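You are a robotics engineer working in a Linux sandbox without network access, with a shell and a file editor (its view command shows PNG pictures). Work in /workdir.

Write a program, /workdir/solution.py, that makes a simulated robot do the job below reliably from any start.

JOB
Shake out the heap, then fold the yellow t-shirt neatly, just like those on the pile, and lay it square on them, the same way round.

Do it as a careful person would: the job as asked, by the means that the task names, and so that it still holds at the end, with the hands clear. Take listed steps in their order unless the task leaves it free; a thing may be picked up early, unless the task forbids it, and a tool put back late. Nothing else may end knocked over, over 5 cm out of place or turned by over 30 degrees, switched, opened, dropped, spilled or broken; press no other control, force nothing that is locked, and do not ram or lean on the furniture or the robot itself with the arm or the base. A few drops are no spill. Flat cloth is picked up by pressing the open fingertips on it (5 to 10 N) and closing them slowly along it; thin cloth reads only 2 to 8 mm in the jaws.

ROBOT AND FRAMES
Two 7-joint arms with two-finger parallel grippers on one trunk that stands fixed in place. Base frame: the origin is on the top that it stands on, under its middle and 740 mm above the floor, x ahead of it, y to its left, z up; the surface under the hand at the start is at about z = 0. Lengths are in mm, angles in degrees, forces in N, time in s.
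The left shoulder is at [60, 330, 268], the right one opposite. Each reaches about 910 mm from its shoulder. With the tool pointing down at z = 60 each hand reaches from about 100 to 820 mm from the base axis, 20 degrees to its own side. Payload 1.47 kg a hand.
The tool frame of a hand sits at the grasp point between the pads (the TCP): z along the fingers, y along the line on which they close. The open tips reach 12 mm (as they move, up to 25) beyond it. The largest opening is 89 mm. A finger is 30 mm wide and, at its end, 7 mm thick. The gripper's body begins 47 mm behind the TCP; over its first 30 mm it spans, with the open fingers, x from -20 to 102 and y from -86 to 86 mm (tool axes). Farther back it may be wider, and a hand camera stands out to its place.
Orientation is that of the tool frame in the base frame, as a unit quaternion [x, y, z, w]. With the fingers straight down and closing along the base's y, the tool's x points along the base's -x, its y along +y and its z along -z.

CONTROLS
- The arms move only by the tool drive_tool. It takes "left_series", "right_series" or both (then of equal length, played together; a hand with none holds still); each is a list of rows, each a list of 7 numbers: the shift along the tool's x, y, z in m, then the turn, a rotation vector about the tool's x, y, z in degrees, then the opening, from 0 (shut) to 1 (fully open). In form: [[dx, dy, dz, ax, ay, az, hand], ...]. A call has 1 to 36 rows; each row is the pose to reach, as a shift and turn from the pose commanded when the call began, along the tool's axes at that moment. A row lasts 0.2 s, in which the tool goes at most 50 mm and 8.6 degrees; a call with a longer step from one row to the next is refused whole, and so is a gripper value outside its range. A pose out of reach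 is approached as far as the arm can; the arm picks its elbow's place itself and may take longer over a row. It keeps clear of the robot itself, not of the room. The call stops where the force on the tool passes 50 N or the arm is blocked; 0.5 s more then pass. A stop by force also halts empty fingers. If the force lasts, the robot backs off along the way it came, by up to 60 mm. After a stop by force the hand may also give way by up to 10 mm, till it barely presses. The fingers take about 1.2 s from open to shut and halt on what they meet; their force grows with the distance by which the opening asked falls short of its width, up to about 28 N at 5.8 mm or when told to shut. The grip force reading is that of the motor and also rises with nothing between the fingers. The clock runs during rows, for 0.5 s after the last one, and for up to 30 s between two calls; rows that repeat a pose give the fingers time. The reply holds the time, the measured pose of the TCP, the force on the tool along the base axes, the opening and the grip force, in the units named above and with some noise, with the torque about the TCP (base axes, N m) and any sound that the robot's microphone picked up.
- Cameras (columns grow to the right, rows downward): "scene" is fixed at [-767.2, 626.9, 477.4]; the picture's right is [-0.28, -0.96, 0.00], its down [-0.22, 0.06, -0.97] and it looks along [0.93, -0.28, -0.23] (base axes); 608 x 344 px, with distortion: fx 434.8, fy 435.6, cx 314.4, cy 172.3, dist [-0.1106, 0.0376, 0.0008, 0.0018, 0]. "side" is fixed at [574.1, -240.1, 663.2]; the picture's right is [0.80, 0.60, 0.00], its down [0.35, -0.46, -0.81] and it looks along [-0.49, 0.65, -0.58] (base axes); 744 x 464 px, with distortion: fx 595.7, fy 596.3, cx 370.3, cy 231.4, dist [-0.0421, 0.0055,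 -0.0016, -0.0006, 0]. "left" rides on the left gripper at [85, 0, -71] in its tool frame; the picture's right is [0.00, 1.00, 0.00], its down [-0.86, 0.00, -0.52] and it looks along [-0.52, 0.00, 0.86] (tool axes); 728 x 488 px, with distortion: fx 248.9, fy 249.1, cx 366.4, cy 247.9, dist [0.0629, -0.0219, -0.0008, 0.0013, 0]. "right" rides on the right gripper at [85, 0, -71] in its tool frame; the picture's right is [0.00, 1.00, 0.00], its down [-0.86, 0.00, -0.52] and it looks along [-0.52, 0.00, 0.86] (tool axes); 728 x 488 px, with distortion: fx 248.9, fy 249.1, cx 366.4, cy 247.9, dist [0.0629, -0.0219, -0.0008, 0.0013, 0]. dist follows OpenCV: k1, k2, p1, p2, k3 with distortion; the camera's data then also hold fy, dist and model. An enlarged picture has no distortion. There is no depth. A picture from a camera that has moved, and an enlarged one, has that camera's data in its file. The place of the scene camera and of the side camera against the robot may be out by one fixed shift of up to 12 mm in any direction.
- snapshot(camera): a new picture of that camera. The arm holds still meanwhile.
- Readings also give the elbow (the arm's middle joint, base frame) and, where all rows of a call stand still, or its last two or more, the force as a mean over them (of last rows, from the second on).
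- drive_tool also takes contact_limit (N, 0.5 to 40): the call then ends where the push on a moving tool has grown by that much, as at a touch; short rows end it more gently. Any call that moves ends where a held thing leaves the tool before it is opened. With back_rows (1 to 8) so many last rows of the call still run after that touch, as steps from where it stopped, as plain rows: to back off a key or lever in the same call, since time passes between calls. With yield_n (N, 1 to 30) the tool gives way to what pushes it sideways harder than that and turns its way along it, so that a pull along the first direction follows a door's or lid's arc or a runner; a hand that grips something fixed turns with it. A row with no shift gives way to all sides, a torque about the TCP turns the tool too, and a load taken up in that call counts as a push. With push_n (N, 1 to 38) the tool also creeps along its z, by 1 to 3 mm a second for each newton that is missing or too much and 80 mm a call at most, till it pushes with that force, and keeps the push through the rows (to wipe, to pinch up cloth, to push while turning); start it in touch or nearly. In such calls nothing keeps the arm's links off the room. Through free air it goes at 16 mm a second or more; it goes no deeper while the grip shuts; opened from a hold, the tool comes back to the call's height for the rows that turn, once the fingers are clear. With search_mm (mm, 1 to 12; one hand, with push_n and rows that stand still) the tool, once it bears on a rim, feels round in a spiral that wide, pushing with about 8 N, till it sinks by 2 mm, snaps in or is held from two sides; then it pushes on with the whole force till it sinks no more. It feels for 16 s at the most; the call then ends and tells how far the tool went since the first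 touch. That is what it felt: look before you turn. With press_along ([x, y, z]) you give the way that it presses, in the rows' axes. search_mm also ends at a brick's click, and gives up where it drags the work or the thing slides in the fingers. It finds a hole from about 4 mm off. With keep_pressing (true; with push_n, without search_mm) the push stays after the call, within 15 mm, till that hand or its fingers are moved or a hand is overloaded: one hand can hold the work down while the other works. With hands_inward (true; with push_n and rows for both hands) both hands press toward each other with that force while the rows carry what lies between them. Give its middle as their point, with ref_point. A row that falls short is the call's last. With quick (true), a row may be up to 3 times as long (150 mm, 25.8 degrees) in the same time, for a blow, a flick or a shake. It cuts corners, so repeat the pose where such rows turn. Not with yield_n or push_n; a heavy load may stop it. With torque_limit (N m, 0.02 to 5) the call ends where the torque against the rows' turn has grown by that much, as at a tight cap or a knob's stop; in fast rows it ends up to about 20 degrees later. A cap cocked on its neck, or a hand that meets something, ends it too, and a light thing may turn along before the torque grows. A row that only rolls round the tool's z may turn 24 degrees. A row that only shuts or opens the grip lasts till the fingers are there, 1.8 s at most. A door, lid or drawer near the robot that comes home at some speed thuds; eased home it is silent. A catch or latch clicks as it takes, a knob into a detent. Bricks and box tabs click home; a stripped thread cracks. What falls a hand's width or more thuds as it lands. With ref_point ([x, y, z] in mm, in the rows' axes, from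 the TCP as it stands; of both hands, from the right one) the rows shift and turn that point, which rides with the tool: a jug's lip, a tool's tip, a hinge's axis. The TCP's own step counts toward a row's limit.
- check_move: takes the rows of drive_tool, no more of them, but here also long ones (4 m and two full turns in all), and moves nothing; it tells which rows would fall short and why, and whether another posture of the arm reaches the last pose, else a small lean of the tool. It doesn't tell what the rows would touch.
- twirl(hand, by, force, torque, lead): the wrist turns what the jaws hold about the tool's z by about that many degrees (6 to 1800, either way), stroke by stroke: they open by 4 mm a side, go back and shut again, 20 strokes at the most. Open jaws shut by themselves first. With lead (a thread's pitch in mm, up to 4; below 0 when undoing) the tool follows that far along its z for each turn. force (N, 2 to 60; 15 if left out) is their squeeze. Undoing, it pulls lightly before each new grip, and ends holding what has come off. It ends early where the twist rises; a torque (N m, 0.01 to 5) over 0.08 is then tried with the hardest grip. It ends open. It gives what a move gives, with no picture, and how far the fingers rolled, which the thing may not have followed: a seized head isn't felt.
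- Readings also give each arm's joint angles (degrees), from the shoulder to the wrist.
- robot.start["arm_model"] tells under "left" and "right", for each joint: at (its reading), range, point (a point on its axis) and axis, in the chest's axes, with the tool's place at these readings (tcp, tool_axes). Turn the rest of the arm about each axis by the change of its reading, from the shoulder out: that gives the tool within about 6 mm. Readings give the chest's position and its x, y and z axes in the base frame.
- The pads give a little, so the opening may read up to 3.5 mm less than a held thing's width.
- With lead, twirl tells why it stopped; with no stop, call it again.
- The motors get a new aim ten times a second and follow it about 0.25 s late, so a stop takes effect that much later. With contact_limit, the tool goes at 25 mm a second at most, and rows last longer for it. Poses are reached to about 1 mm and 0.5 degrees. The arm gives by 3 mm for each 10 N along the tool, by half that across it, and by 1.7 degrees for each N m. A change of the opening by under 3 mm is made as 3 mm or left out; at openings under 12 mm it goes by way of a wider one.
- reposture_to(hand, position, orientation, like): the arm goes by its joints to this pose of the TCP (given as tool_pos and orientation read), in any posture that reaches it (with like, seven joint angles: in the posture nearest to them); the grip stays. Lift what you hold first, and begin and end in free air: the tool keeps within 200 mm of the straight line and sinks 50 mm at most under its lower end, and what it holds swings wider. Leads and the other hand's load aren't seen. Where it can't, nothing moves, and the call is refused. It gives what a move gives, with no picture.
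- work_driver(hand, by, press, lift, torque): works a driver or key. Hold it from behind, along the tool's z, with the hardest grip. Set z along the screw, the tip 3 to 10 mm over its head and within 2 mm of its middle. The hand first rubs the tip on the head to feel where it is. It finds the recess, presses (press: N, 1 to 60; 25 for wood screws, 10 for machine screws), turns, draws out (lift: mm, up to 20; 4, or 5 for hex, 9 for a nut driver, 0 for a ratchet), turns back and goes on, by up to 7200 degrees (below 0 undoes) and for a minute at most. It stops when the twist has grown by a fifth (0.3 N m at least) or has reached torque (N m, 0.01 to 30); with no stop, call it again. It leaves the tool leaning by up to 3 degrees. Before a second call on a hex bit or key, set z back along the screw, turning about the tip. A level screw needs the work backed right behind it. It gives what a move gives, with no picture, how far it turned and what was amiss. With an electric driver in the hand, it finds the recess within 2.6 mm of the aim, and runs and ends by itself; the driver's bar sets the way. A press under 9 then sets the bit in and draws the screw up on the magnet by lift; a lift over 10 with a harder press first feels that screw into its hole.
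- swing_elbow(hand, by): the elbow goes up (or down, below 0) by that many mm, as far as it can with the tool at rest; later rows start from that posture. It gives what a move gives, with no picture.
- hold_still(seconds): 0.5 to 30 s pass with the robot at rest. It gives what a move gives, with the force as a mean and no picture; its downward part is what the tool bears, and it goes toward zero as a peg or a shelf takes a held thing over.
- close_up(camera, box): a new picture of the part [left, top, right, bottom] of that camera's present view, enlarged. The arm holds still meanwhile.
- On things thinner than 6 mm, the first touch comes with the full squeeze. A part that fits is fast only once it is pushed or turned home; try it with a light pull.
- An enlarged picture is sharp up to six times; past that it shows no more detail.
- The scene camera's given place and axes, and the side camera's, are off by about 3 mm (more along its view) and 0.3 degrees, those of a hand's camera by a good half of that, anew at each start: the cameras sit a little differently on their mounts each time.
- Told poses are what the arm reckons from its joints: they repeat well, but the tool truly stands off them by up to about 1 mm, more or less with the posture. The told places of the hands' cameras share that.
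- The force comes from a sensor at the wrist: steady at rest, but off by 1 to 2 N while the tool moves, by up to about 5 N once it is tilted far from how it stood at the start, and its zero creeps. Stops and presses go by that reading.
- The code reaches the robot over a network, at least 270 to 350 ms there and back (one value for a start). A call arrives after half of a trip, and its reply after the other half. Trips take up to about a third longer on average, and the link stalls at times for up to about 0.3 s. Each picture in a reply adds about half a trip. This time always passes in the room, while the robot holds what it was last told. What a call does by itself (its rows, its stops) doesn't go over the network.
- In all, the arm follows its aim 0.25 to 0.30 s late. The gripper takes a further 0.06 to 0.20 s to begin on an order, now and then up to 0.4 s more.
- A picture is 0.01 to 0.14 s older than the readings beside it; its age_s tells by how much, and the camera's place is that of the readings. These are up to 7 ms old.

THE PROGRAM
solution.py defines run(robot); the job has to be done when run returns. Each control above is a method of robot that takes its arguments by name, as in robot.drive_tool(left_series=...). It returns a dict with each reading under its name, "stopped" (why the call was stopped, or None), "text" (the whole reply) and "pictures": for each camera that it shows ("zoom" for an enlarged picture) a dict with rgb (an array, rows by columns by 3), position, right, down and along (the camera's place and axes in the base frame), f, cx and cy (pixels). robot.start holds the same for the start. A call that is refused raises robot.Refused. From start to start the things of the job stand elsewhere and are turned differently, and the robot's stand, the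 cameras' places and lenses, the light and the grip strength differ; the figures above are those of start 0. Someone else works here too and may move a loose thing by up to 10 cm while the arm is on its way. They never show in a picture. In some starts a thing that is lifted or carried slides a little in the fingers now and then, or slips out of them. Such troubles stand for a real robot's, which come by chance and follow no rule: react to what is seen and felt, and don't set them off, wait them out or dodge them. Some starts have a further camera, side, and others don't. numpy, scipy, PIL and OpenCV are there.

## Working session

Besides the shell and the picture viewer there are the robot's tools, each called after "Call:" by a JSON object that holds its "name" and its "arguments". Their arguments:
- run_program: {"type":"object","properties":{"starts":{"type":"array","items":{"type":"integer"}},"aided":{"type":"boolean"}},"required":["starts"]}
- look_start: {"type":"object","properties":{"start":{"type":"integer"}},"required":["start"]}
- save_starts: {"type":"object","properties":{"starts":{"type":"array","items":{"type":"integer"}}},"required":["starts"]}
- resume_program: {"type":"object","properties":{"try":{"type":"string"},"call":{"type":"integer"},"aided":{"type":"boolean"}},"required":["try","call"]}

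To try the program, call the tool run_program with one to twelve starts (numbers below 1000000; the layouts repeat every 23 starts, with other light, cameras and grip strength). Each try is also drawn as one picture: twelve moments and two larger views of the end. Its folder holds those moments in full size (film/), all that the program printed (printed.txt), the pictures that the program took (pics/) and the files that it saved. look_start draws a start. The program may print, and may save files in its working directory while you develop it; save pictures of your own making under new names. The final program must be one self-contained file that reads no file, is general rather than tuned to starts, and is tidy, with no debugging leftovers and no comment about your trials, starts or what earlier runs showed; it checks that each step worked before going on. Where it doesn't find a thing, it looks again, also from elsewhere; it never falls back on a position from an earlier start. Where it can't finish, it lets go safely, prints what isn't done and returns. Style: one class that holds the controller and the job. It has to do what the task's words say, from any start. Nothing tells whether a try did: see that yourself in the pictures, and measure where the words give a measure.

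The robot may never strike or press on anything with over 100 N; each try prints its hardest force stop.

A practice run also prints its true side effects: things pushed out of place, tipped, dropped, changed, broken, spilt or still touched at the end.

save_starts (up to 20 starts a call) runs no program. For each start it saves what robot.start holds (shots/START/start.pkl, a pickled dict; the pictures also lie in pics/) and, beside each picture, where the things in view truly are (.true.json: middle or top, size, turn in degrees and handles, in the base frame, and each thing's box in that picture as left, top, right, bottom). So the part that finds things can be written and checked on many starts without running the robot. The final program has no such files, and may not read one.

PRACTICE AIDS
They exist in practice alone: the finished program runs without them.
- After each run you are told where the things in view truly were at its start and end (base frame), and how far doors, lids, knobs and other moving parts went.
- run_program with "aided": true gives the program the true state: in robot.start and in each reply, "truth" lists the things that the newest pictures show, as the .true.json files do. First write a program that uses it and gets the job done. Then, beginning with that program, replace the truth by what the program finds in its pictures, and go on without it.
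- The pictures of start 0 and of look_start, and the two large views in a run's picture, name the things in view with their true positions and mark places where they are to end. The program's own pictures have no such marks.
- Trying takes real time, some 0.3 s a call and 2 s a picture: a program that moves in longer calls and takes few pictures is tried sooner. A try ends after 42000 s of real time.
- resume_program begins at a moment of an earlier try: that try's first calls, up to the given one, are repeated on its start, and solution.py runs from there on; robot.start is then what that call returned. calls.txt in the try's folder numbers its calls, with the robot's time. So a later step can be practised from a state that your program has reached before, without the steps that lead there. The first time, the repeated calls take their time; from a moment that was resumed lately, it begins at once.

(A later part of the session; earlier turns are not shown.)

View /workdir/viz/a.jpg

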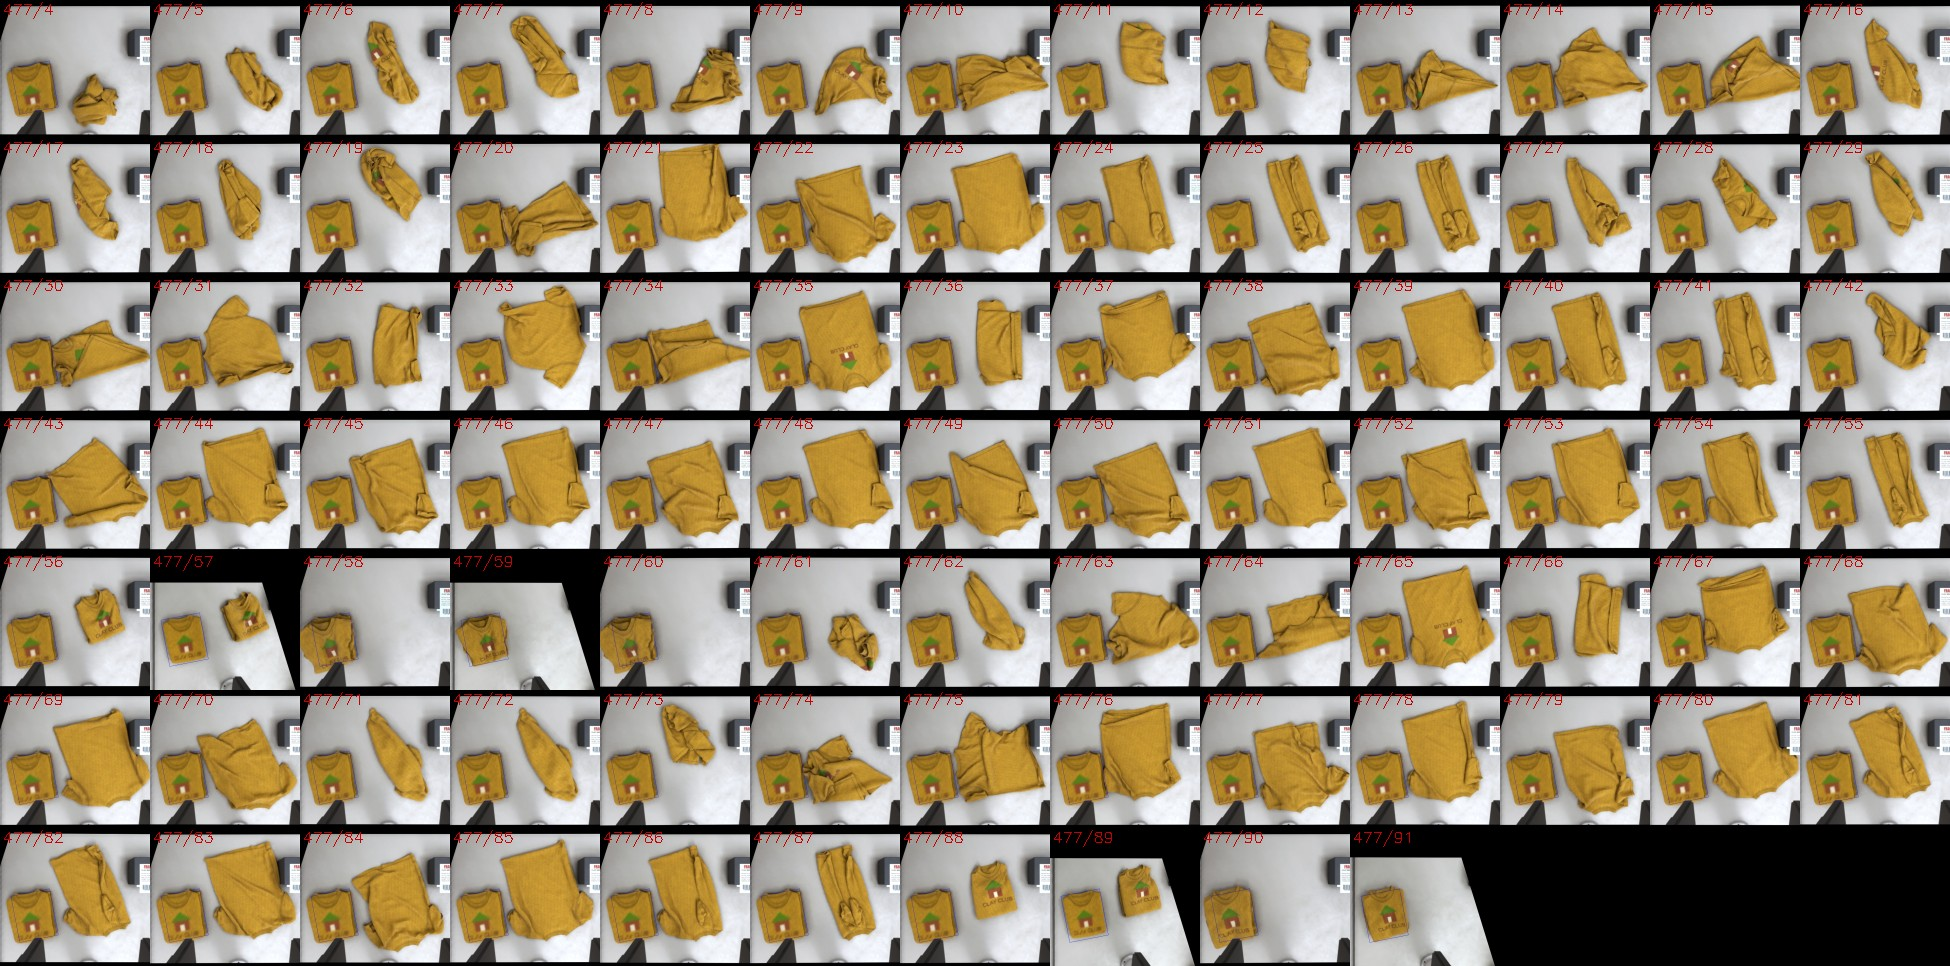

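```bash
cd /workdir; ls; cmp solution.py exp/clean_1.py && echo same; wc -l solution.py; ls runs | tail -8; ls runs/050_start462; nproc
```

```text
clean.sh
exp
mk.sh
pics
runs
shots
solution.py
src
start0
tools
viz
same
1349 solution.py
049_start247
049_start249
050_start461
050_start462
050_start465
050_start469
050_start476
050_start477
calls.txt
film
film.png
pics
printed.txt
solution.py
v04_look.jpg
v04_look.pkl
v05_look.jpg
v05_look.pkl
v06_look.jpg
v06_look.pkl
v07_look.jpg
v07_look.pkl
v08_look.jpg
v08_look.pkl
v09_look.jpg
v09_look.pkl
v10_look.jpg
v10_look.pkl
v11_look.jpg
v11_look.pkl
v12_look.jpg
v12_look.pkl
v13_look.jpg
v13_look.pkl
v14_look.jpg
v14_look.pkl
v15_look.jpg
v15_look.pkl
v16_look.jpg
v16_look.pkl
v17_look.jpg
v17_look.pkl
v18_look.jpg
v18_look.pkl
v19_look.jpg
v19_look.pkl
v20_look.jpg
v20_look.pkl
views.txt
2
```

```bash
cd /workdir; cat tools/grid.py; ls runs/050_start462/film; ls runs/050_start462/pics | tail -8; python3 tools/grid.py 050 "477:91 461:88 465:60 462:20 476:24 469:27" 640 3
```

```text
import sys,cv2,glob,numpy as np
# grid.py RUN "477:10-20,25 461:3" width cols [x0 x1]
w,n=int(sys.argv[3]),int(sys.argv[4]); x0,x1=map(int,sys.argv[5:7]) if len(sys.argv)>5 else (0,680); ims=[]
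for g in sys.argv[2].split():
    s,r=g.split(':')
    for a in r.split(','):
        a=list(map(int,a.split('-')))
        for k in range(a[0],a[-1]+1):
            im=cv2.imread(f'/workdir/runs/{sys.argv[1]}_start{s}/v{k:02d}_look.jpg') if glob.glob(f'/workdir/runs/{sys.argv[1]}_start{s}/v{k:02d}_look.jpg') else None
            if im is None: continue
            im=im[:,x0:x1]; im=cv2.resize(im,(w,w*630//(x1-x0)),interpolation=cv2.INTER_AREA); cv2.putText(im,f'{s}/{k}',(2,14),0,0.5,(0,0,200),1); ims.append(im)
while len(ims)%n: ims.append(ims[0]*0)
cv2.imwrite('/workdir/viz/a.jpg',np.vstack([np.hstack(ims[i:i+n]) for i in range(0,len(ims),n)]),[1,90])
00_0s.png
01_23s.png
02_62s.png
03_88s.png
04_115s.png
05_149s.png
06_215s.png
07_274s.png
08_340s.png
09_429s.png
10_602s.png
11_694s.png
275_zoom.json
275_zoom.png
277_zoom.json
277_zoom.png
305_zoom.json
305_zoom.png
307_zoom.json
307_zoom.png
```

View /workdir/viz/a.jpg

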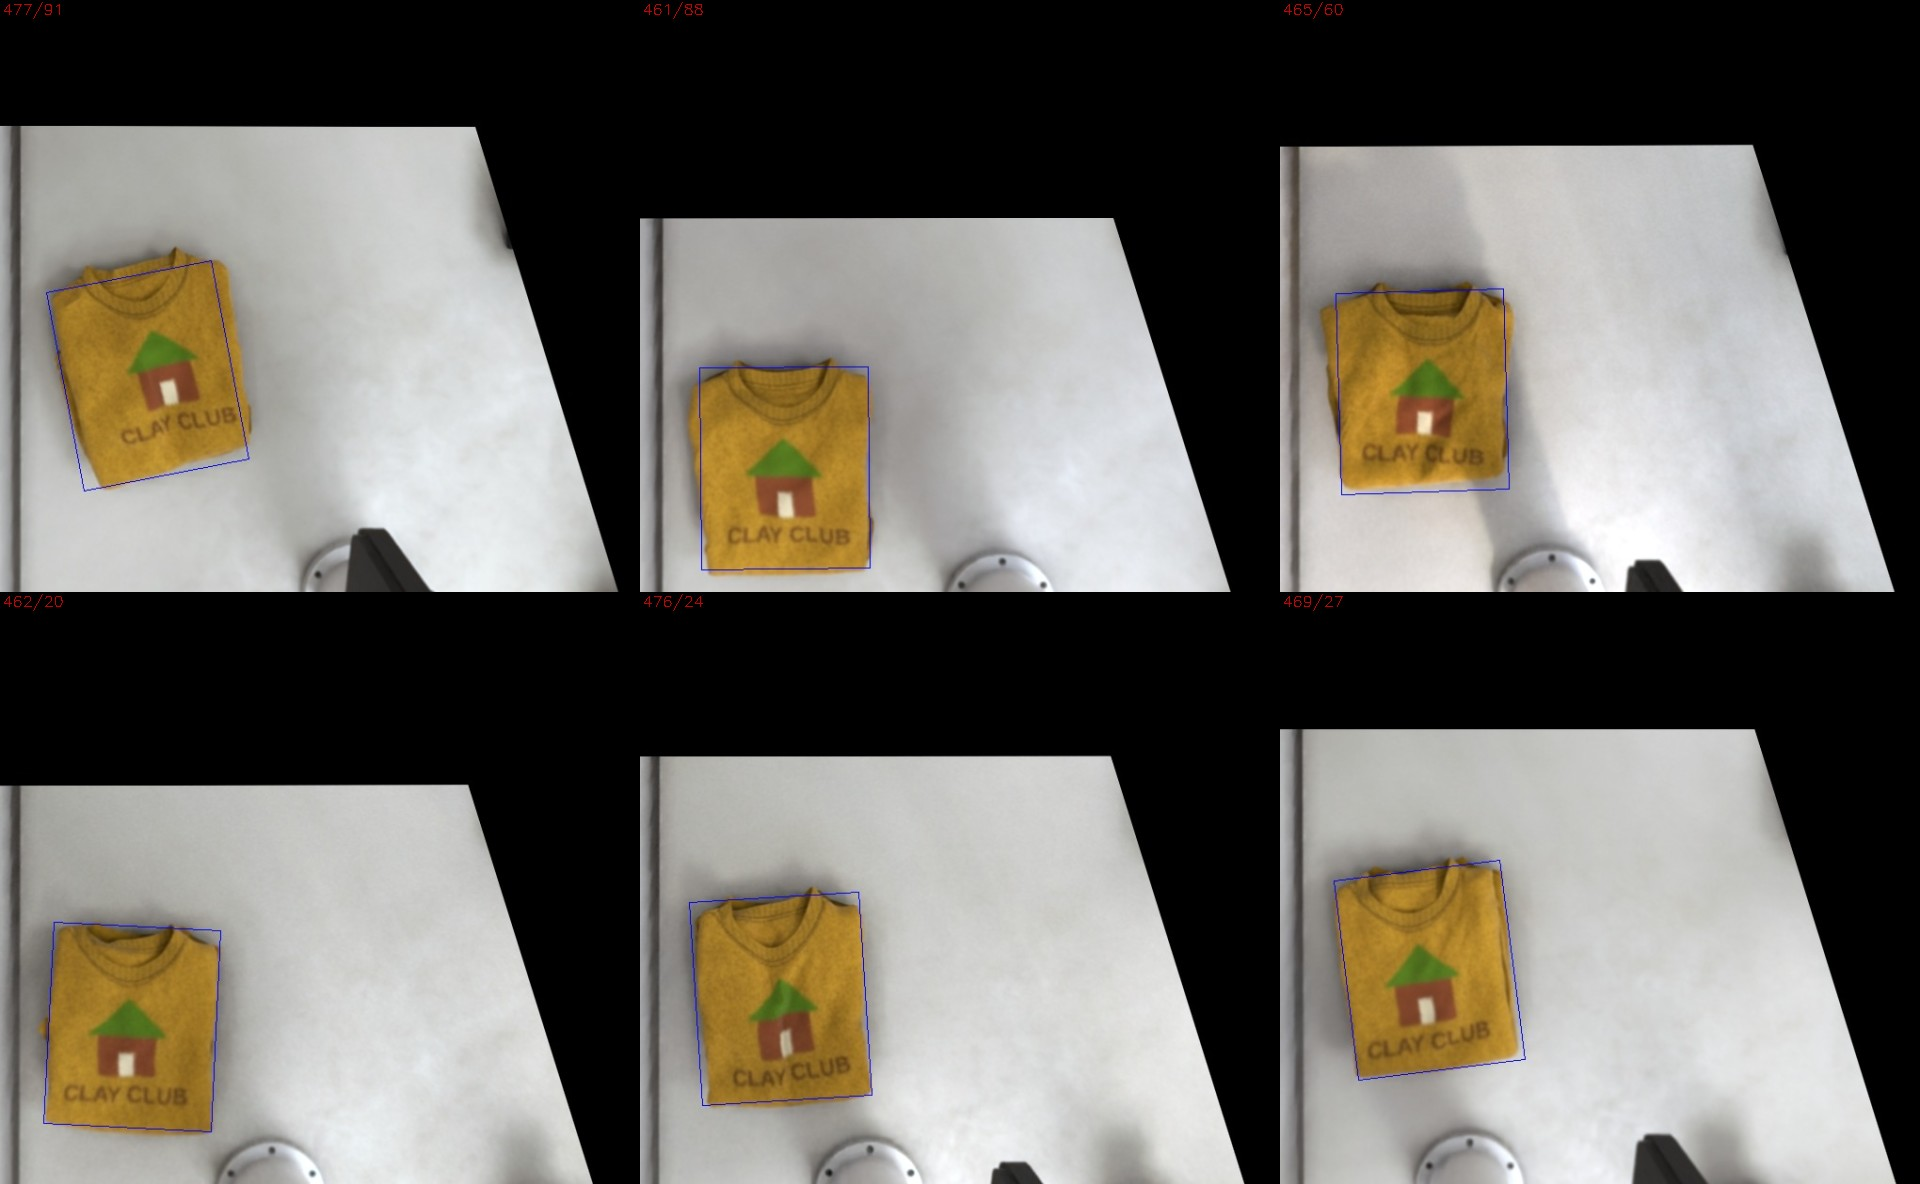

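```bash
cd /workdir; sed -n 1,700p solution.py | head -c 29000
```

```text
"""Shake out a t-shirt, fold it like those on the pile and lay it on them.

Lengths are in mm, angles in degrees. A frame is (x, y, heading) on the table, with u along
the heading and v to its left. A box is (frame, half sizes, height). A hand is placed by its
fingertips, by the heading of its camera's side and by its lean: the way and the angle by
which the fingers tip from straight down.
"""
import contextlib
import itertools
import time
from types import SimpleNamespace

import cv2
import numpy as np
from scipy.ndimage import binary_dilation, gaussian_filter1d, map_coordinates
from scipy.signal import find_peaks
from scipy.spatial.transform import Rotation

LEFT, RIGHT = HANDS = "left", "right"
SIDE = {LEFT: 1, RIGHT: -1}
OTHER = {LEFT: RIGHT, RIGHT: LEFT}

# The robot.
SHOULDER = {hand: np.array([60.0, 330.0 * SIDE[hand], 268.0]) for hand in HANDS}
UPPER_ARM, FOREARM, WRIST_OFFSET, WRIST_TO_TIP, TCP_TO_TIP = 298.0, 351.0, 76.0, 270.0, 23.0
FULL_OPENING = 89.0
EMPTY_OPENING = 0.8
PINCH_OPENING = 42.0
FINGER_ROOM, COLUMN_ROOM = 42.0, 92.0
PARK = {LEFT: (340, 370, 330), RIGHT: (350, -300, 300)}
# Spheres that cover a hand: x, y, z from the fingertips, radius, and y per mm of opening.
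HAND_SPHERES = np.array([
    (0, 5, -18, 16, 0.5), (0, -5, -18, 16, -0.5), (0, 24, -70, 20, 0.5), (0, -24, -70, 20, -0.5),
    (84, 0, -88, 28, 0), (-52, 0, -122, 28, 0), (-52, 0, -150, 28, 0), (0, 0, -100, 40, 0),
    (0, 0, -145, 42, 0), (0, 0, -190, 50, 0), (0, 0, -235, 55, 0), (0, 0, -280, 55, 0)])
FINGERS, HAND_PARTS = 2, len(HAND_SPHERES)
RADII = np.r_[HAND_SPHERES[:, 3], 60, 55, 55, 70, 115, 115, 60, 60, 65, 65, 65]
ELBOW = HAND_PARTS + 5
ARM_MARGINS = np.where(np.arange(len(RADII)) < HAND_PARTS, 12, 28)
LEANS = np.array([lean for lean in itertools.product(range(-65, 66, 5), repeat=2)
                  if np.hypot(*lean) <= 66], float)
# Headings of a camera's side against the ridge of cloth between the hands, the best first.
RIDGE_TURNS = 0, -45, 45, -90, 90, -20, 20, -70, 70

# A t-shirt, roughly; the folds go by what is measured.
SHIRT_LENGTH, HEM_WIDTH, HEM_TO_PRINT = 415.0, 315.0, 290.0
# How far the hem is drawn along while the collar end is lifted for the last fold.
HEM_DRAG = 152.0
# The job is begun anew so many times at most, and no shake after so many seconds.
ATTEMPTS, PATIENCE = 8, 36000

# Top views have one pixel to the mm: column and row are x and y from this corner.
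MAP_CORNER, MAP_SIZE = np.array([0, -400]), (820, 1250)


def heading(angle):
    return np.array([np.cos(np.radians(angle)), np.sin(np.radians(angle))])


def bearing(vector):
    return float(np.degrees(np.arctan2(vector[1], vector[0])))


def wrap(angle):
    return (angle + 180) % 360 - 180


def ridge_heading(left, right):
    return 80 + wrap(bearing(left - right) - 80)


def length(vectors):
    return np.linalg.norm(vectors, axis=-1)


def to_base(frame, points):
    return frame[:2] + np.asarray(points) @ [heading(frame[2]), heading(frame[2] + 90)]


def to_frame(frame, points):
    return (np.asarray(points) - frame[:2]) @ np.c_[heading(frame[2]), heading(frame[2] + 90)]


def spot(frame, u, v, z):
    return np.append(to_base(frame, (u, v)), z)


def zigzag(along, across):
    return [(u, v) for lane, v in enumerate(across) for u in along[::(-1)**lane]]


def box_gap(box, points):
    """Distance of 3D points from a box that stands on the table; below zero inside it."""
    frame, half, height = box
    beyond = np.concatenate([np.abs(to_frame(frame, points[..., :2])) - half,
                             points[..., 2:] - height], axis=-1)
    return length(np.maximum(beyond, 0)) + np.minimum(beyond.max(axis=-1), 0)


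def tool_rotation(lean, camera):
    tipping = np.asarray(lean, float) @ [[0, -1, 0], [1, 0, 0]]
    upright = Rotation.from_euler("xz", [180, camera], degrees=True)
    return Rotation.from_rotvec(tipping, degrees=True) * upright


class ShirtFolder:
    class Setback(Exception):
        """A step did not come out as it should."""

    def __init__(self, robot):
        self.robot = robot
        self.state = robot.start
        self.opening = {hand: self.width(hand) for hand in HANDS}
        self.aim = {hand: (np.zeros(2), 0.0) for hand in HANDS}
        self.held = set()
        self.table_end = np.array([np.inf, np.inf])
        self.obstacles = []
        self.pile = self.pile_print = self.site = None
        self.shirt = self.outline = self.shade = self.shirt_print = self.prints = None
        self.last_held, self.missed = [], []
        self.on_pile = False
        self.deadline = time.monotonic() + PATIENCE

    # ---------------------------------------------------------------- arm model

    def width(self, hand):
        return self.state[hand + "_gripper_width"]

    def pose(self, hand):
        rotation = Rotation.from_quat(self.state[hand + "_orientation"])
        return self.state[hand + "_tool_pos"] + rotation.apply([0, 0, TCP_TO_TIP]), rotation

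    def tip(self, hand):
        return self.pose(hand)[0]

    def lean(self, hand):
        along = self.pose(hand)[1].apply([0, 0, 1])
        return bearing((-along[2], length(along[:2]))) * heading(bearing(along))

    def spheres(self, hand, tip, rotation, opening=None):
        """Centres of the spheres round hand and arm (elbow up), and the wrist's distance."""
        axes = rotation.as_matrix().reshape(-1, 3, 3)
        opening = self.opening[hand] if opening is None else opening
        local = HAND_SPHERES[:, :3] + np.outer(HAND_SPHERES[:, 4] * opening, [0, 1, 0])
        parts = np.reshape(tip, (-1, 1, 3)) + np.einsum("nij,kj->nki", axes, local)
        along = axes[:, :, 2]
        flange = tip - WRIST_TO_TIP * along - SHOULDER[hand]
        radial = flange * [1, 1, 0] / length(flange[:, :2])[:, None]
        outward = radial - along * (radial * along).sum(axis=1, keepdims=True)
        wrist = flange - WRIST_OFFSET * outward / length(outward)[:, None]
        reach = length(wrist)[:, None]
        upward = (wrist * radial).sum(axis=1, keepdims=True) * [0, 0, 1] - wrist[:, 2:] * radial
        share = np.clip((UPPER_ARM**2 - FOREARM**2 + reach**2) / (2 * reach), -UPPER_ARM, UPPER_ARM)
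        elbow = (share * wrist + np.sqrt(UPPER_ARM**2 - share**2) * upward) / reach
        arm = [wrist + part * (elbow - wrist) for part in (0, 0.25, 0.5, 0.75, 1)]
        # The arm picks its elbow's place itself, farthest out when the fingers tip inward.
        inward = -SIDE[hand] * np.cross(radial, along)[:, 2]
        stray = 12 + length(elbow[:, :2]) / 4 + 250 * np.maximum(inward - 0.4, 0)
        stray += 550 * np.maximum(inward, 0) * np.maximum((radial * along).sum(axis=1) - 0.3, 0)
        arm += [elbow + np.outer(stray, [0, SIDE[hand], 0])]
        arm += [elbow * part for part in (0.67, 0.33, 0)]
        arm += [np.broadcast_to([0, 0, drop], elbow.shape) for drop in (-100, -200)]
        return np.concatenate([parts, SHOULDER[hand] + np.stack(arm, axis=1)], axis=1), reach[:, 0]

    def room_gaps(self, centres):
        """How far each sphere is from the walls, the table and the things on it."""
        gaps = (self.table_end + (2, 0) - centres[..., :2]).min(axis=-1)
        gaps[:, FINGERS:] = np.minimum(gaps[:, FINGERS:], centres[:, FINGERS:, 2])
        for box in self.obstacles:
            gaps = np.minimum(gaps, box_gap(box, centres) - 5)
        if self.pile is not None:
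            gaps[:, FINGERS:] = np.minimum(gaps, box_gap(self.pile, centres))[:, FINGERS:]
        gaps[:, :FINGERS] += 6
        return gaps - RADII

    def lack(self, hand, tips, rotations, other, opening=None, spare=0):
        """By how much poses miss their reach and their distance from the room and the robot."""
        centres, reach = self.spheres(hand, tips, rotations, opening)
        own = length(centres[:, FINGERS:HAND_PARTS, None] - centres[:, None, -4:])
        own = (own - RADII[-4:]).min(axis=2) - RADII[FINGERS:HAND_PARTS]
        gaps = self.room_gaps(centres) - spare
        lack = np.maximum(8 - gaps, 0).sum(axis=1)
        lack += 3 * np.maximum(4 - gaps[:, :HAND_PARTS], 0).max(axis=1)
        lack += np.maximum(spare + 10 - own, 0).sum(axis=1) / 2
        lack += 2 * np.maximum(reach - 628, 0) + np.maximum(185 - reach, 0)
        if other is not None:
            other = self.spheres(OTHER[hand], *other, opening)[0][0]
            apart = length(centres[:, :-4, None] - other) - RADII - RADII[:-4, None] - spare
            margins = np.maximum(ARM_MARGINS, ARM_MARGINS[:-4, None])
            lack += np.maximum(margins - apart, 0).max(axis=(1, 2))
        return lack

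    def choose_lean(self, hand, goal, other=None, level=False):
        """The lean nearest to the goal's that is in reach and clear of all, and its cost."""
        tip, wish, camera = goal
        leans = wish + LEANS
        opening = PINCH_OPENING if level else None
        lack = self.lack(hand, tip, tool_rotation(leans, camera), other, opening)
        cost = length(LEANS) + 3 * lack + 5 * np.maximum(length(leans) - 70, 0)
        if level:
            cost += 3 * np.abs(LEANS @ heading(camera + 90))
        best = cost.argmin()
        return leans[best], cost[best]

    def plan(self, goals, level=False):
        """Poses for goals {hand: (tip, wished lean, camera)} that suit each other."""
        poses = {hand: self.pose(hand) for hand in HANDS if hand not in goals}
        for hand in list(goals) if len(goals) == 1 else (LEFT, RIGHT, LEFT):
            lean, _ = self.choose_lean(hand, goals[hand], poses.get(OTHER[hand]), level)
            poses[hand] = goals[hand][0], tool_rotation(lean, goals[hand][2])
        return {hand: poses[hand] for hand in goals}

    @staticmethod
    def posture(hand, tip, rotation):
        """Joint angles that reach a pose with the elbow up and the arm in one plane."""
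        along = rotation.apply([0, 0, 1])
        flange = tip - WRIST_TO_TIP * along - SHOULDER[hand]
        way = bearing(flange)
        pitch = bearing((-along[2], along[:2] @ heading(way)))
        wrist = (length(flange[:2]), flange[2]) - WRIST_OFFSET * heading(pitch)
        bend = (wrist @ wrist - UPPER_ARM**2 - FOREARM**2) / (2 * UPPER_ARM * FOREARM)
        bend = np.degrees(np.arccos(np.clip(bend, -1, 1)))
        shoulder = bearing(wrist[::-1]) - bearing((UPPER_ARM, 0) + FOREARM * heading(bend)) - 10
        elbow = bend + 23
        roll = bearing((tool_rotation(pitch * heading(way), way).inv() * rotation).apply([1, 0, 0]))
        side = SIDE[hand]
        angles = -side * way, shoulder, 0, elbow, 0, 180 - pitch - shoulder - elbow, -side * roll
        return [float(angle) for angle in angles]

    # ---------------------------------------------------------------- moving

    def call(self, control, **arguments):
        try:
            reply = getattr(self.robot, control)(**arguments)
        except self.robot.Refused as refusal:
            raise self.Setback(f"{control} was refused: {refusal}") from None
        if "left_tool_pos" in reply:
            self.state = reply
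        for hand in sorted(self.held):
            if self.width(hand) < EMPTY_OPENING:
                raise self.Setback(f"the cloth slipped from the {hand} hand")
        return reply

    def glide(self, stops, pace=45.0, **options):
        """Go straight through stops {hand: (tip, rotation, opening)}; True if a touch ended it."""
        poses = {hand: self.pose(hand) for hand in stops[0]}
        rows = []
        for stop in stops:
            turns = {hand: (poses[hand][1].inv() * stop[hand][1]).as_rotvec() for hand in stop}
            count = max(max(length(stop[hand][0] - poses[hand][0]) / pace,
                            np.degrees(length(turns[hand])) / 8) for hand in stop)
            for part in np.linspace(0, 1, max(int(np.ceil(count)), 1) + 1)[1:]:
                rows.append({hand: (tip + part * (stop[hand][0] - tip),
                                    rotation * Rotation.from_rotvec(part * turns[hand]),
                                    stop[hand][2]) for hand, (tip, rotation) in poses.items()})
            poses = {hand: stop[hand][:2] for hand in stop}
        self.guard(rows)
        for first in range(0, len(rows), 36):
            part = rows[first:first + 36]
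            series = {hand + "_series": self.series(hand, part) for hand in poses}
            self.opening.update({hand: part[-1][hand][2] for hand in poses})
            stopped = self.call("drive_tool", **series, **options)["stopped"]
            if stopped and "contact_limit" in options:
                return True
            if stopped:
                raise self.Setback(stopped)
            for hand in poses:
                if "push_n" not in options and length(self.tip(hand) - part[-1][hand][0]) > 15:
                    raise self.Setback(f"the {hand} hand fell short")
        return False

    def series(self, hand, rows):
        start = np.array(self.state[hand + "_tool_pos"])
        back = self.pose(hand)[1].inv()
        return [[*(back.apply(tip - rotation.apply([0, 0, TCP_TO_TIP]) - start) / 1000).tolist(),
                 *(back * rotation).as_rotvec(degrees=True).tolist(),
                 float(np.clip(opening / FULL_OPENING, 0, 1))]
                for tip, rotation, opening in (row[hand] for row in rows)]

    def guard(self, rows):
        """Refuse rows that would take a hand into the other, a wall, the table or a thing on it."""
        parts = {}
        for hand in HANDS:
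            tips, rotations = zip(self.pose(hand), *(row[hand][:2] for row in rows if hand in row))
            centres, _ = self.spheres(hand, np.array(tips), Rotation.concatenate(rotations))
            gaps = self.room_gaps(centres)
            gaps = np.minimum(gaps[:, :HAND_PARTS].min(axis=1), gaps[:, ELBOW] + 30)
            if gaps.min() < min(gaps[0] - 2, -1):
                raise self.Setback(f"no room for the {hand} arm")
            parts[hand] = centres[:, :HAND_PARTS]
        gaps = length(parts[LEFT][:, :, None] - parts[RIGHT][:, None]) - RADII[:HAND_PARTS]
        gaps = (gaps.min(axis=2) - RADII[:HAND_PARTS]).min(axis=1)
        if gaps.min() < min(gaps[0] - 2, -5):
            raise self.Setback("the hands would meet")

    def goal(self, hand, tip, lean=(0, 0), camera=None):
        camera = self.aim[hand][1] if camera is None else camera
        return np.array(tip, float), np.array(lean, float), float(camera)

    def move(self, *stops, pace=45.0, **options):
        """Go through stops {hand: (tip[, lean[, camera]])}, leaning the hands as they need."""
        last = {hand: (self.tip(hand), self.lean(hand), self.aim[hand][1]) for hand in stops[0]}
        poses = []
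        for stop in stops:
            goals = {hand: self.goal(hand, *stop[hand]) for hand in stop}
            count = max(length(np.atleast_1d(b - a)) / step for hand in stop
                        for a, b, step in zip(last[hand], goals[hand], (110, 12, 45)))
            for part in np.linspace(0, 1, max(int(np.ceil(count)), 1) + 1)[1:]:
                between = {hand: [a + part * (b - a) for a, b in zip(last[hand], goals[hand])]
                           for hand in stop}
                poses.append({hand: (*pose, self.opening[hand])
                              for hand, pose in self.plan(between).items()})
            self.aim.update({hand: goal[1:] for hand, goal in goals.items()})
            last = goals
        return self.glide(poses, pace, **options)

    def nudge(self, *shifts, opening=None, pace=45.0, **options):
        """Go through shifts {hand: vector} from where the hands are, without turning them."""
        stops = [{hand: (self.tip(hand) + vector, self.pose(hand)[1],
                         self.opening[hand] if opening is None else opening)
                  for hand, vector in shift.items()} for shift in shifts]
        return self.glide(stops, pace, **options)

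    def travel(self, goals):
        """Take empty hands through free air to goals, which also straightens their arms."""
        for hand, (tip, rotation) in self.plan(goals).items():
            now, turned = self.pose(hand)
            if length(tip - now) < 3 and (turned.inv() * rotation).magnitude() < 0.03:
                continue
            self.call("reposture_to", hand=hand, orientation=rotation.as_quat().tolist(),
                      position=(tip - rotation.apply([0, 0, TCP_TO_TIP])).tolist(),
                      like=self.posture(hand, tip, rotation))
            self.aim[hand] = goals[hand][1:]
            if length(self.tip(hand) - tip) > 15:
                raise self.Setback(f"the {hand} hand fell short")

    def park(self, hand):
        self.travel({hand: self.goal(hand, PARK[hand], camera=0)})

    @staticmethod
    def out_front(hand, point, height):
        """A place at that height, as far ahead of the point as keeps the elbow in."""
        x, y = point[:2] - SHOULDER[hand][:2]
        return np.append(SHOULDER[hand][:2] + (max(x, np.sqrt(max(280**2 - y**2, 0))), y), height)

    def free_air(self, points, height):
        """Places near points {hand: point} where the hands can turn as they like."""
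        shift = np.minimum(self.table_end - (190, 160) - np.max([*points.values()], axis=0)[:2], 0)
        return {hand: self.out_front(hand, points[hand][:2] + shift, height) for hand in points}

    @staticmethod
    def within_reach(stop, reach):
        """A stop for both hands, shifted to the right till it lies that near the right shoulder."""
        x, y, z = stop[RIGHT][0] - SHOULDER[RIGHT]
        shift = 0, min(np.sqrt(reach**2 - x**2 - z**2) - y, 0), 0
        return {hand: (tip + shift, *rest) for hand, (tip, *rest) in stop.items()}

    def back_off(self, hand):
        """Shift a hand a little toward where it has the most room."""
        tip, rotation = self.pose(hand)
        shifts = np.array(list(itertools.product((0, 50, -50), (0, 50, -50), (50, 0))))
        lack = self.lack(hand, tip + shifts, Rotation.concatenate([rotation] * len(shifts)),
                         self.pose(OTHER[hand]), spare=40)
        self.nudge({hand: shifts[lack.argmin()]}, contact_limit=15)

    # ---------------------------------------------------------------- handling cloth

    def beside_things(self, point):
        """The point, moved if need be so that open fingers fit beside what stands on the table."""
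        for frame, half, height in self.obstacles + [self.pile]:
            place = to_frame(frame, point[:2])
            away = place - np.clip(place, -half, half)
            if height > point[2] + 20 and 0 < length(away) < FINGER_ROOM:
                point = spot(frame, *(place + away * (FINGER_ROOM / length(away) - 1)), point[2])
        return point

    def choose_grips(self, wishes):
        """The easiest goals for wishes {hand: (point, camera headings[, lean])}."""
        grips, other = {}, None
        for hand in sorted(wishes, reverse=True):
            point, cameras, lean = (*wishes[hand], (0, 0))[:3]
            outward = bearing(point[:2] - SHOULDER[hand][:2])
            goals = [self.goal(hand, self.beside_things(point), lean, camera) for camera in cameras
                     if abs(camera - outward) < 160]
            if not goals:
                raise self.Setback(f"the {hand} hand cannot turn that far")
            leans, costs = zip(*(self.choose_lean(hand, goal, other, level=True) for goal in goals))
            best = np.argmin(costs + np.abs([goal[2] - cameras[0] for goal in goals]) / 8)
            grips[hand], other = goals[best], (point, tool_rotation(leans[best], goals[best][2]))
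        return {hand: grips[hand] for hand in wishes}

    def effort(self, grips):
        poses = self.plan(grips, level=True)
        return max(self.choose_lean(hand, grips[hand], poses[OTHER[hand]], level=True)[1]
                   for hand in HANDS)

    def resting(self, goals, opening):
        """A stop at goals for which the lowest corner of the open fingertips is at their height."""
        self.opening.update({hand: opening for hand in goals})
        return {hand: (tip + (0, 0, np.abs(rotation.as_matrix()[2, :2]) @ (12, opening / 2 + 5)),
                       rotation, opening)
                for hand, (tip, rotation) in self.plan(goals, level=True).items()}

    @staticmethod
    def raised(stop, height):
        return {hand: (tip + (0, 0, height), *rest) for hand, (tip, *rest) in stop.items()}

    def approach(self, goals, opening):
        """Bring empty hands to a place above their goals."""
        starts = self.free_air({hand: goal[0] for hand, goal in goals.items()}, 190)
        self.travel({hand: (starts[hand], *goal[1:]) for hand, goal in goals.items()})
        self.opening.update({hand: opening for hand in goals})
        self.move({hand: (goal[0] + (0, 0, 95), *goal[1:]) for hand, goal in goals.items()})

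    def into_cloth(self, point):
        """The way from a point at the shirt's edge into the shirt."""
        offsets = self.pixels(self.shirt) - point[:2]
        return np.append(heading(bearing(offsets[length(offsets) < 45].sum(axis=0))), 0)

    def pinch(self, grips, opening=40.0, slide=None, heaped=False):
        """Press the open fingertips on the cloth at grips {hand: goal} and close them on it."""
        grips = {hand: grips[hand] for hand in HANDS if hand in grips}
        self.missed += [goal[0][:2] for goal in grips.values()]
        self.approach(grips, opening)
        for retry in range(3):
            stop = self.raised(self.resting(grips, opening), 7)
            descent = [stop] if retry else [self.raised(stop, 45), stop]
            if self.glide(descent, pace=30, contact_limit=6) and not heaped:
                if any(self.tip(hand)[2] > stop[hand][0][2] + 18 for hand in grips):
                    raise self.Setback("a hand met something on its way down")
            shut = [{}, {}]
            for hand, goal in grips.items():
                tip, rotation = self.pose(hand)
                closing = heading(goal[2] + 90)
                shift = closing * (closing @ slide[hand] if slide else 0)
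                sink = opening / 2 * abs(rotation.as_matrix()[2, 1]) if retry else 0
                shut[0][hand] = tip, rotation, opening
                shut[1][hand] = tip + np.append(shift, -sink), rotation, 0
            self.glide(shut, push_n=8)
            self.held.update(hand for hand in grips if self.width(hand) >= EMPTY_OPENING)
            grips = {hand: (self.beside_things(point + 7 * self.into_cloth(point)), *aim)
                     for hand, (point, *aim) in grips.items() if hand not in self.held}
            if not grips:
                return
            opening += 10
            self.nudge({hand: (0, 0, 20) for hand in grips})
            self.nudge({hand: (0, 0, 0) for hand in grips}, opening=opening)
        raise self.Setback("the fingers closed on nothing")

    def pat(self, frame, points, height=0.0):
        """Press lumps flat at points (u, v), as deep as the left fingertips get at the first."""
        goals = [{LEFT: self.goal(LEFT, spot(frame, u, v, height), camera=frame[2])}
                 for u, v in points]
        self.approach(goals[0], 30)
        stops = [self.resting(goal, 30) for goal in goals]
        self.glide([self.raised(stops[0], 30)])
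        self.glide(stops[:1], contact_limit=7)
        self.nudge({LEFT: (0, 0, 0)}, {LEFT: (0, 0, 0)}, push_n=7)
        floor = self.tip(LEFT)[2] - stops[0][LEFT][0][2]
        pats = [self.raised(stop, floor + up) for stop in stops for up in (36, 0, 0, 36, 36)]
        self.glide(pats[3:])
        self.rise([LEFT])

    def release(self, ways=None, opening=22.0):
        """Let the cloth go, slip the fingers off it along ways {hand: 2D} and rise."""
        hands = sorted(self.held)
        self.held.clear()
        self.missed.clear()
        ways = {hand: np.append(ways[hand] if ways else (0, 0), 0) for hand in hands}
        self.nudge({hand: (0, 0, 0) for hand in hands}, opening=opening)
        with self.recovering():
            self.move(*({hand: (self.tip(hand) + off * ways[hand] + (0, 0, up), self.aim[hand][0])
                         for hand in hands} for off, up in ((18, 14), (22, 45))), pace=20)
            self.rise(hands)

    def lifted(self, height):
        return {hand: (self.out_front(hand, self.tip(hand), max(self.tip(hand)[2], height)),)
                for hand in sorted(self.held)}

    def hoist(self, stop):
        """Stops that lift what both hands hold up to that stop, turning it about its middle."""
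        def ridge_between(left, right):
            middle = (left + right)[:2] / 2
            return np.r_[middle, ridge_heading(left, right), length(left - right) / 2]

        left, right = (self.tip(hand) for hand in HANDS)
        start, end = ridge_between(left, right), ridge_between(stop[LEFT][0], stop[RIGHT][0])
        room = self.table_end[0] - 130 - max(left[0], right[0])
        start[0] += np.clip(room, 0, self.out_front(LEFT, left, 0)[0] - left[0]) / 2
        for part in (0, 0.25, 0.5, 0.75):
            ridge = start + part * (end - start)
            z = 70 + part**0.7 * (stop[LEFT][0][2] - 70)
            yield {hand: (spot(ridge[:3], side * ridge[3], 0, z), (0, 0),
                          (1 - part) * self.aim[hand][1] + part * stop[hand][2])
                   for hand, side in SIDE.items()}
        yield stop

    def rise(self, hands):
        """Take empty hands up and away from the walls, the right one first."""
        self.move({hand: (self.out_front(hand, self.tip(hand), min(self.tip(hand)[2] + 70, 500)),
                          self.lean(hand) / 2) for hand in hands})
        for hand in sorted(hands, reverse=True):
            self.opening[hand] = FULL_OPENING
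            places = self.free_air({hand: self.tip(hand)}, max(self.tip(hand)[2], 190))
            self.move({hand: (places[hand],)})
            if hand == RIGHT:
                self.park(RIGHT)

    def shake(self):
        beats = [{hand: (0, 0, z) for hand in sorted(self.held)} for z in (-70, -70, 0, 0) * 2]
        self.nudge(*beats, pace=140, quick=True)

    def stretch(self, most):
        """Draw the hands apart until the cloth is taut or spans the most; return its span."""
        across = self.tip(LEFT) - self.tip(RIGHT)
        span = length(across)
        if span > most - 8:
            return span
        shift = {hand: SIDE[hand] * across / span * (most - span) / 2 for hand in HANDS}
        taut = self.nudge(shift, pace=3, contact_limit=2.5)
        return length(self.tip(LEFT) - self.tip(RIGHT)) - 10 * taut

    def set_down(self):
        """Draw what still hangs from a hand out over the site and take both hands away."""
        self.held = {hand for hand in self.held
                     if self.width(hand) >= EMPTY_OPENING and self.tip(hand)[2] > 80}
        carrier, site = min(self.held, default=None), self.site
        idle = [hand for hand in HANDS if hand != carrier]
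        self.held -= set(idle)
        self.nudge({hand: (0, 0, 0) for hand in idle}, opening=30)
        if carrier == RIGHT:
            self.move(self.lifted(150), {RIGHT: (spot(site, 60, -180, 480), (0, 0), site[2])})
        self.rise(idle)
        if carrier:
            self.park(idle[0])
            aside = -70 * (carrier == RIGHT)
            self.move(self.lifted(150),
                      {carrier: (spot(site, 10, aside - 110, 500), (0, 0), site[2])})
            self.move({carrier: (spot(site, 90, aside - 50, 380),)},
                      {carrier: (spot(site, 370, aside + 10, 20),)})
            self.last_held = [(self.tip(carrier)[:2], 0.4)]
            self.release({carrier: heading(site[2])})

    def recover(self, setback):
        """Lay the shirt down and free the hands, backing off from whatever is in their way."""
        print(f"Setback: {setback}.")
        for hand in (RIGHT, LEFT) * 4:
            try:
                return self.set_down()
            except self.Setback as further:
                print(f"Setback: {further}.")
            with contextlib.suppress(self.Setback):
                self.back_off(hand)
        raise self.Setback("the hands could not be freed")

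    @contextlib.contextmanager
    def recovering(self):
        try:
            yield
        except self.Setback as setback:
            self.recover(setback)

    # ---------------------------------------------------------------- seeing

    def photograph(self, x, y, box=(126, 4, 606, 330)):
        """A picture taken by the left hand from above (x, y)."""
        self.park(RIGHT)
        self.travel({LEFT: self.goal(LEFT, (x - 62, y, 380), (12, 0), 0)})
        if self.width(LEFT) < FULL_OPENING - 5:
            self.nudge({LEFT: (0, 0, 0)}, opening=FULL_OPENING)
        return self.balance(self.call("close_up", camera=LEFT, box=list(box))["pictures"]["zoom"])

    @staticmethod
    def balance(picture):
        rgb = cv2.GaussianBlur(picture["rgb"].astype(np.float32), (0, 0), 0.8) + 1
        plain = rgb
```

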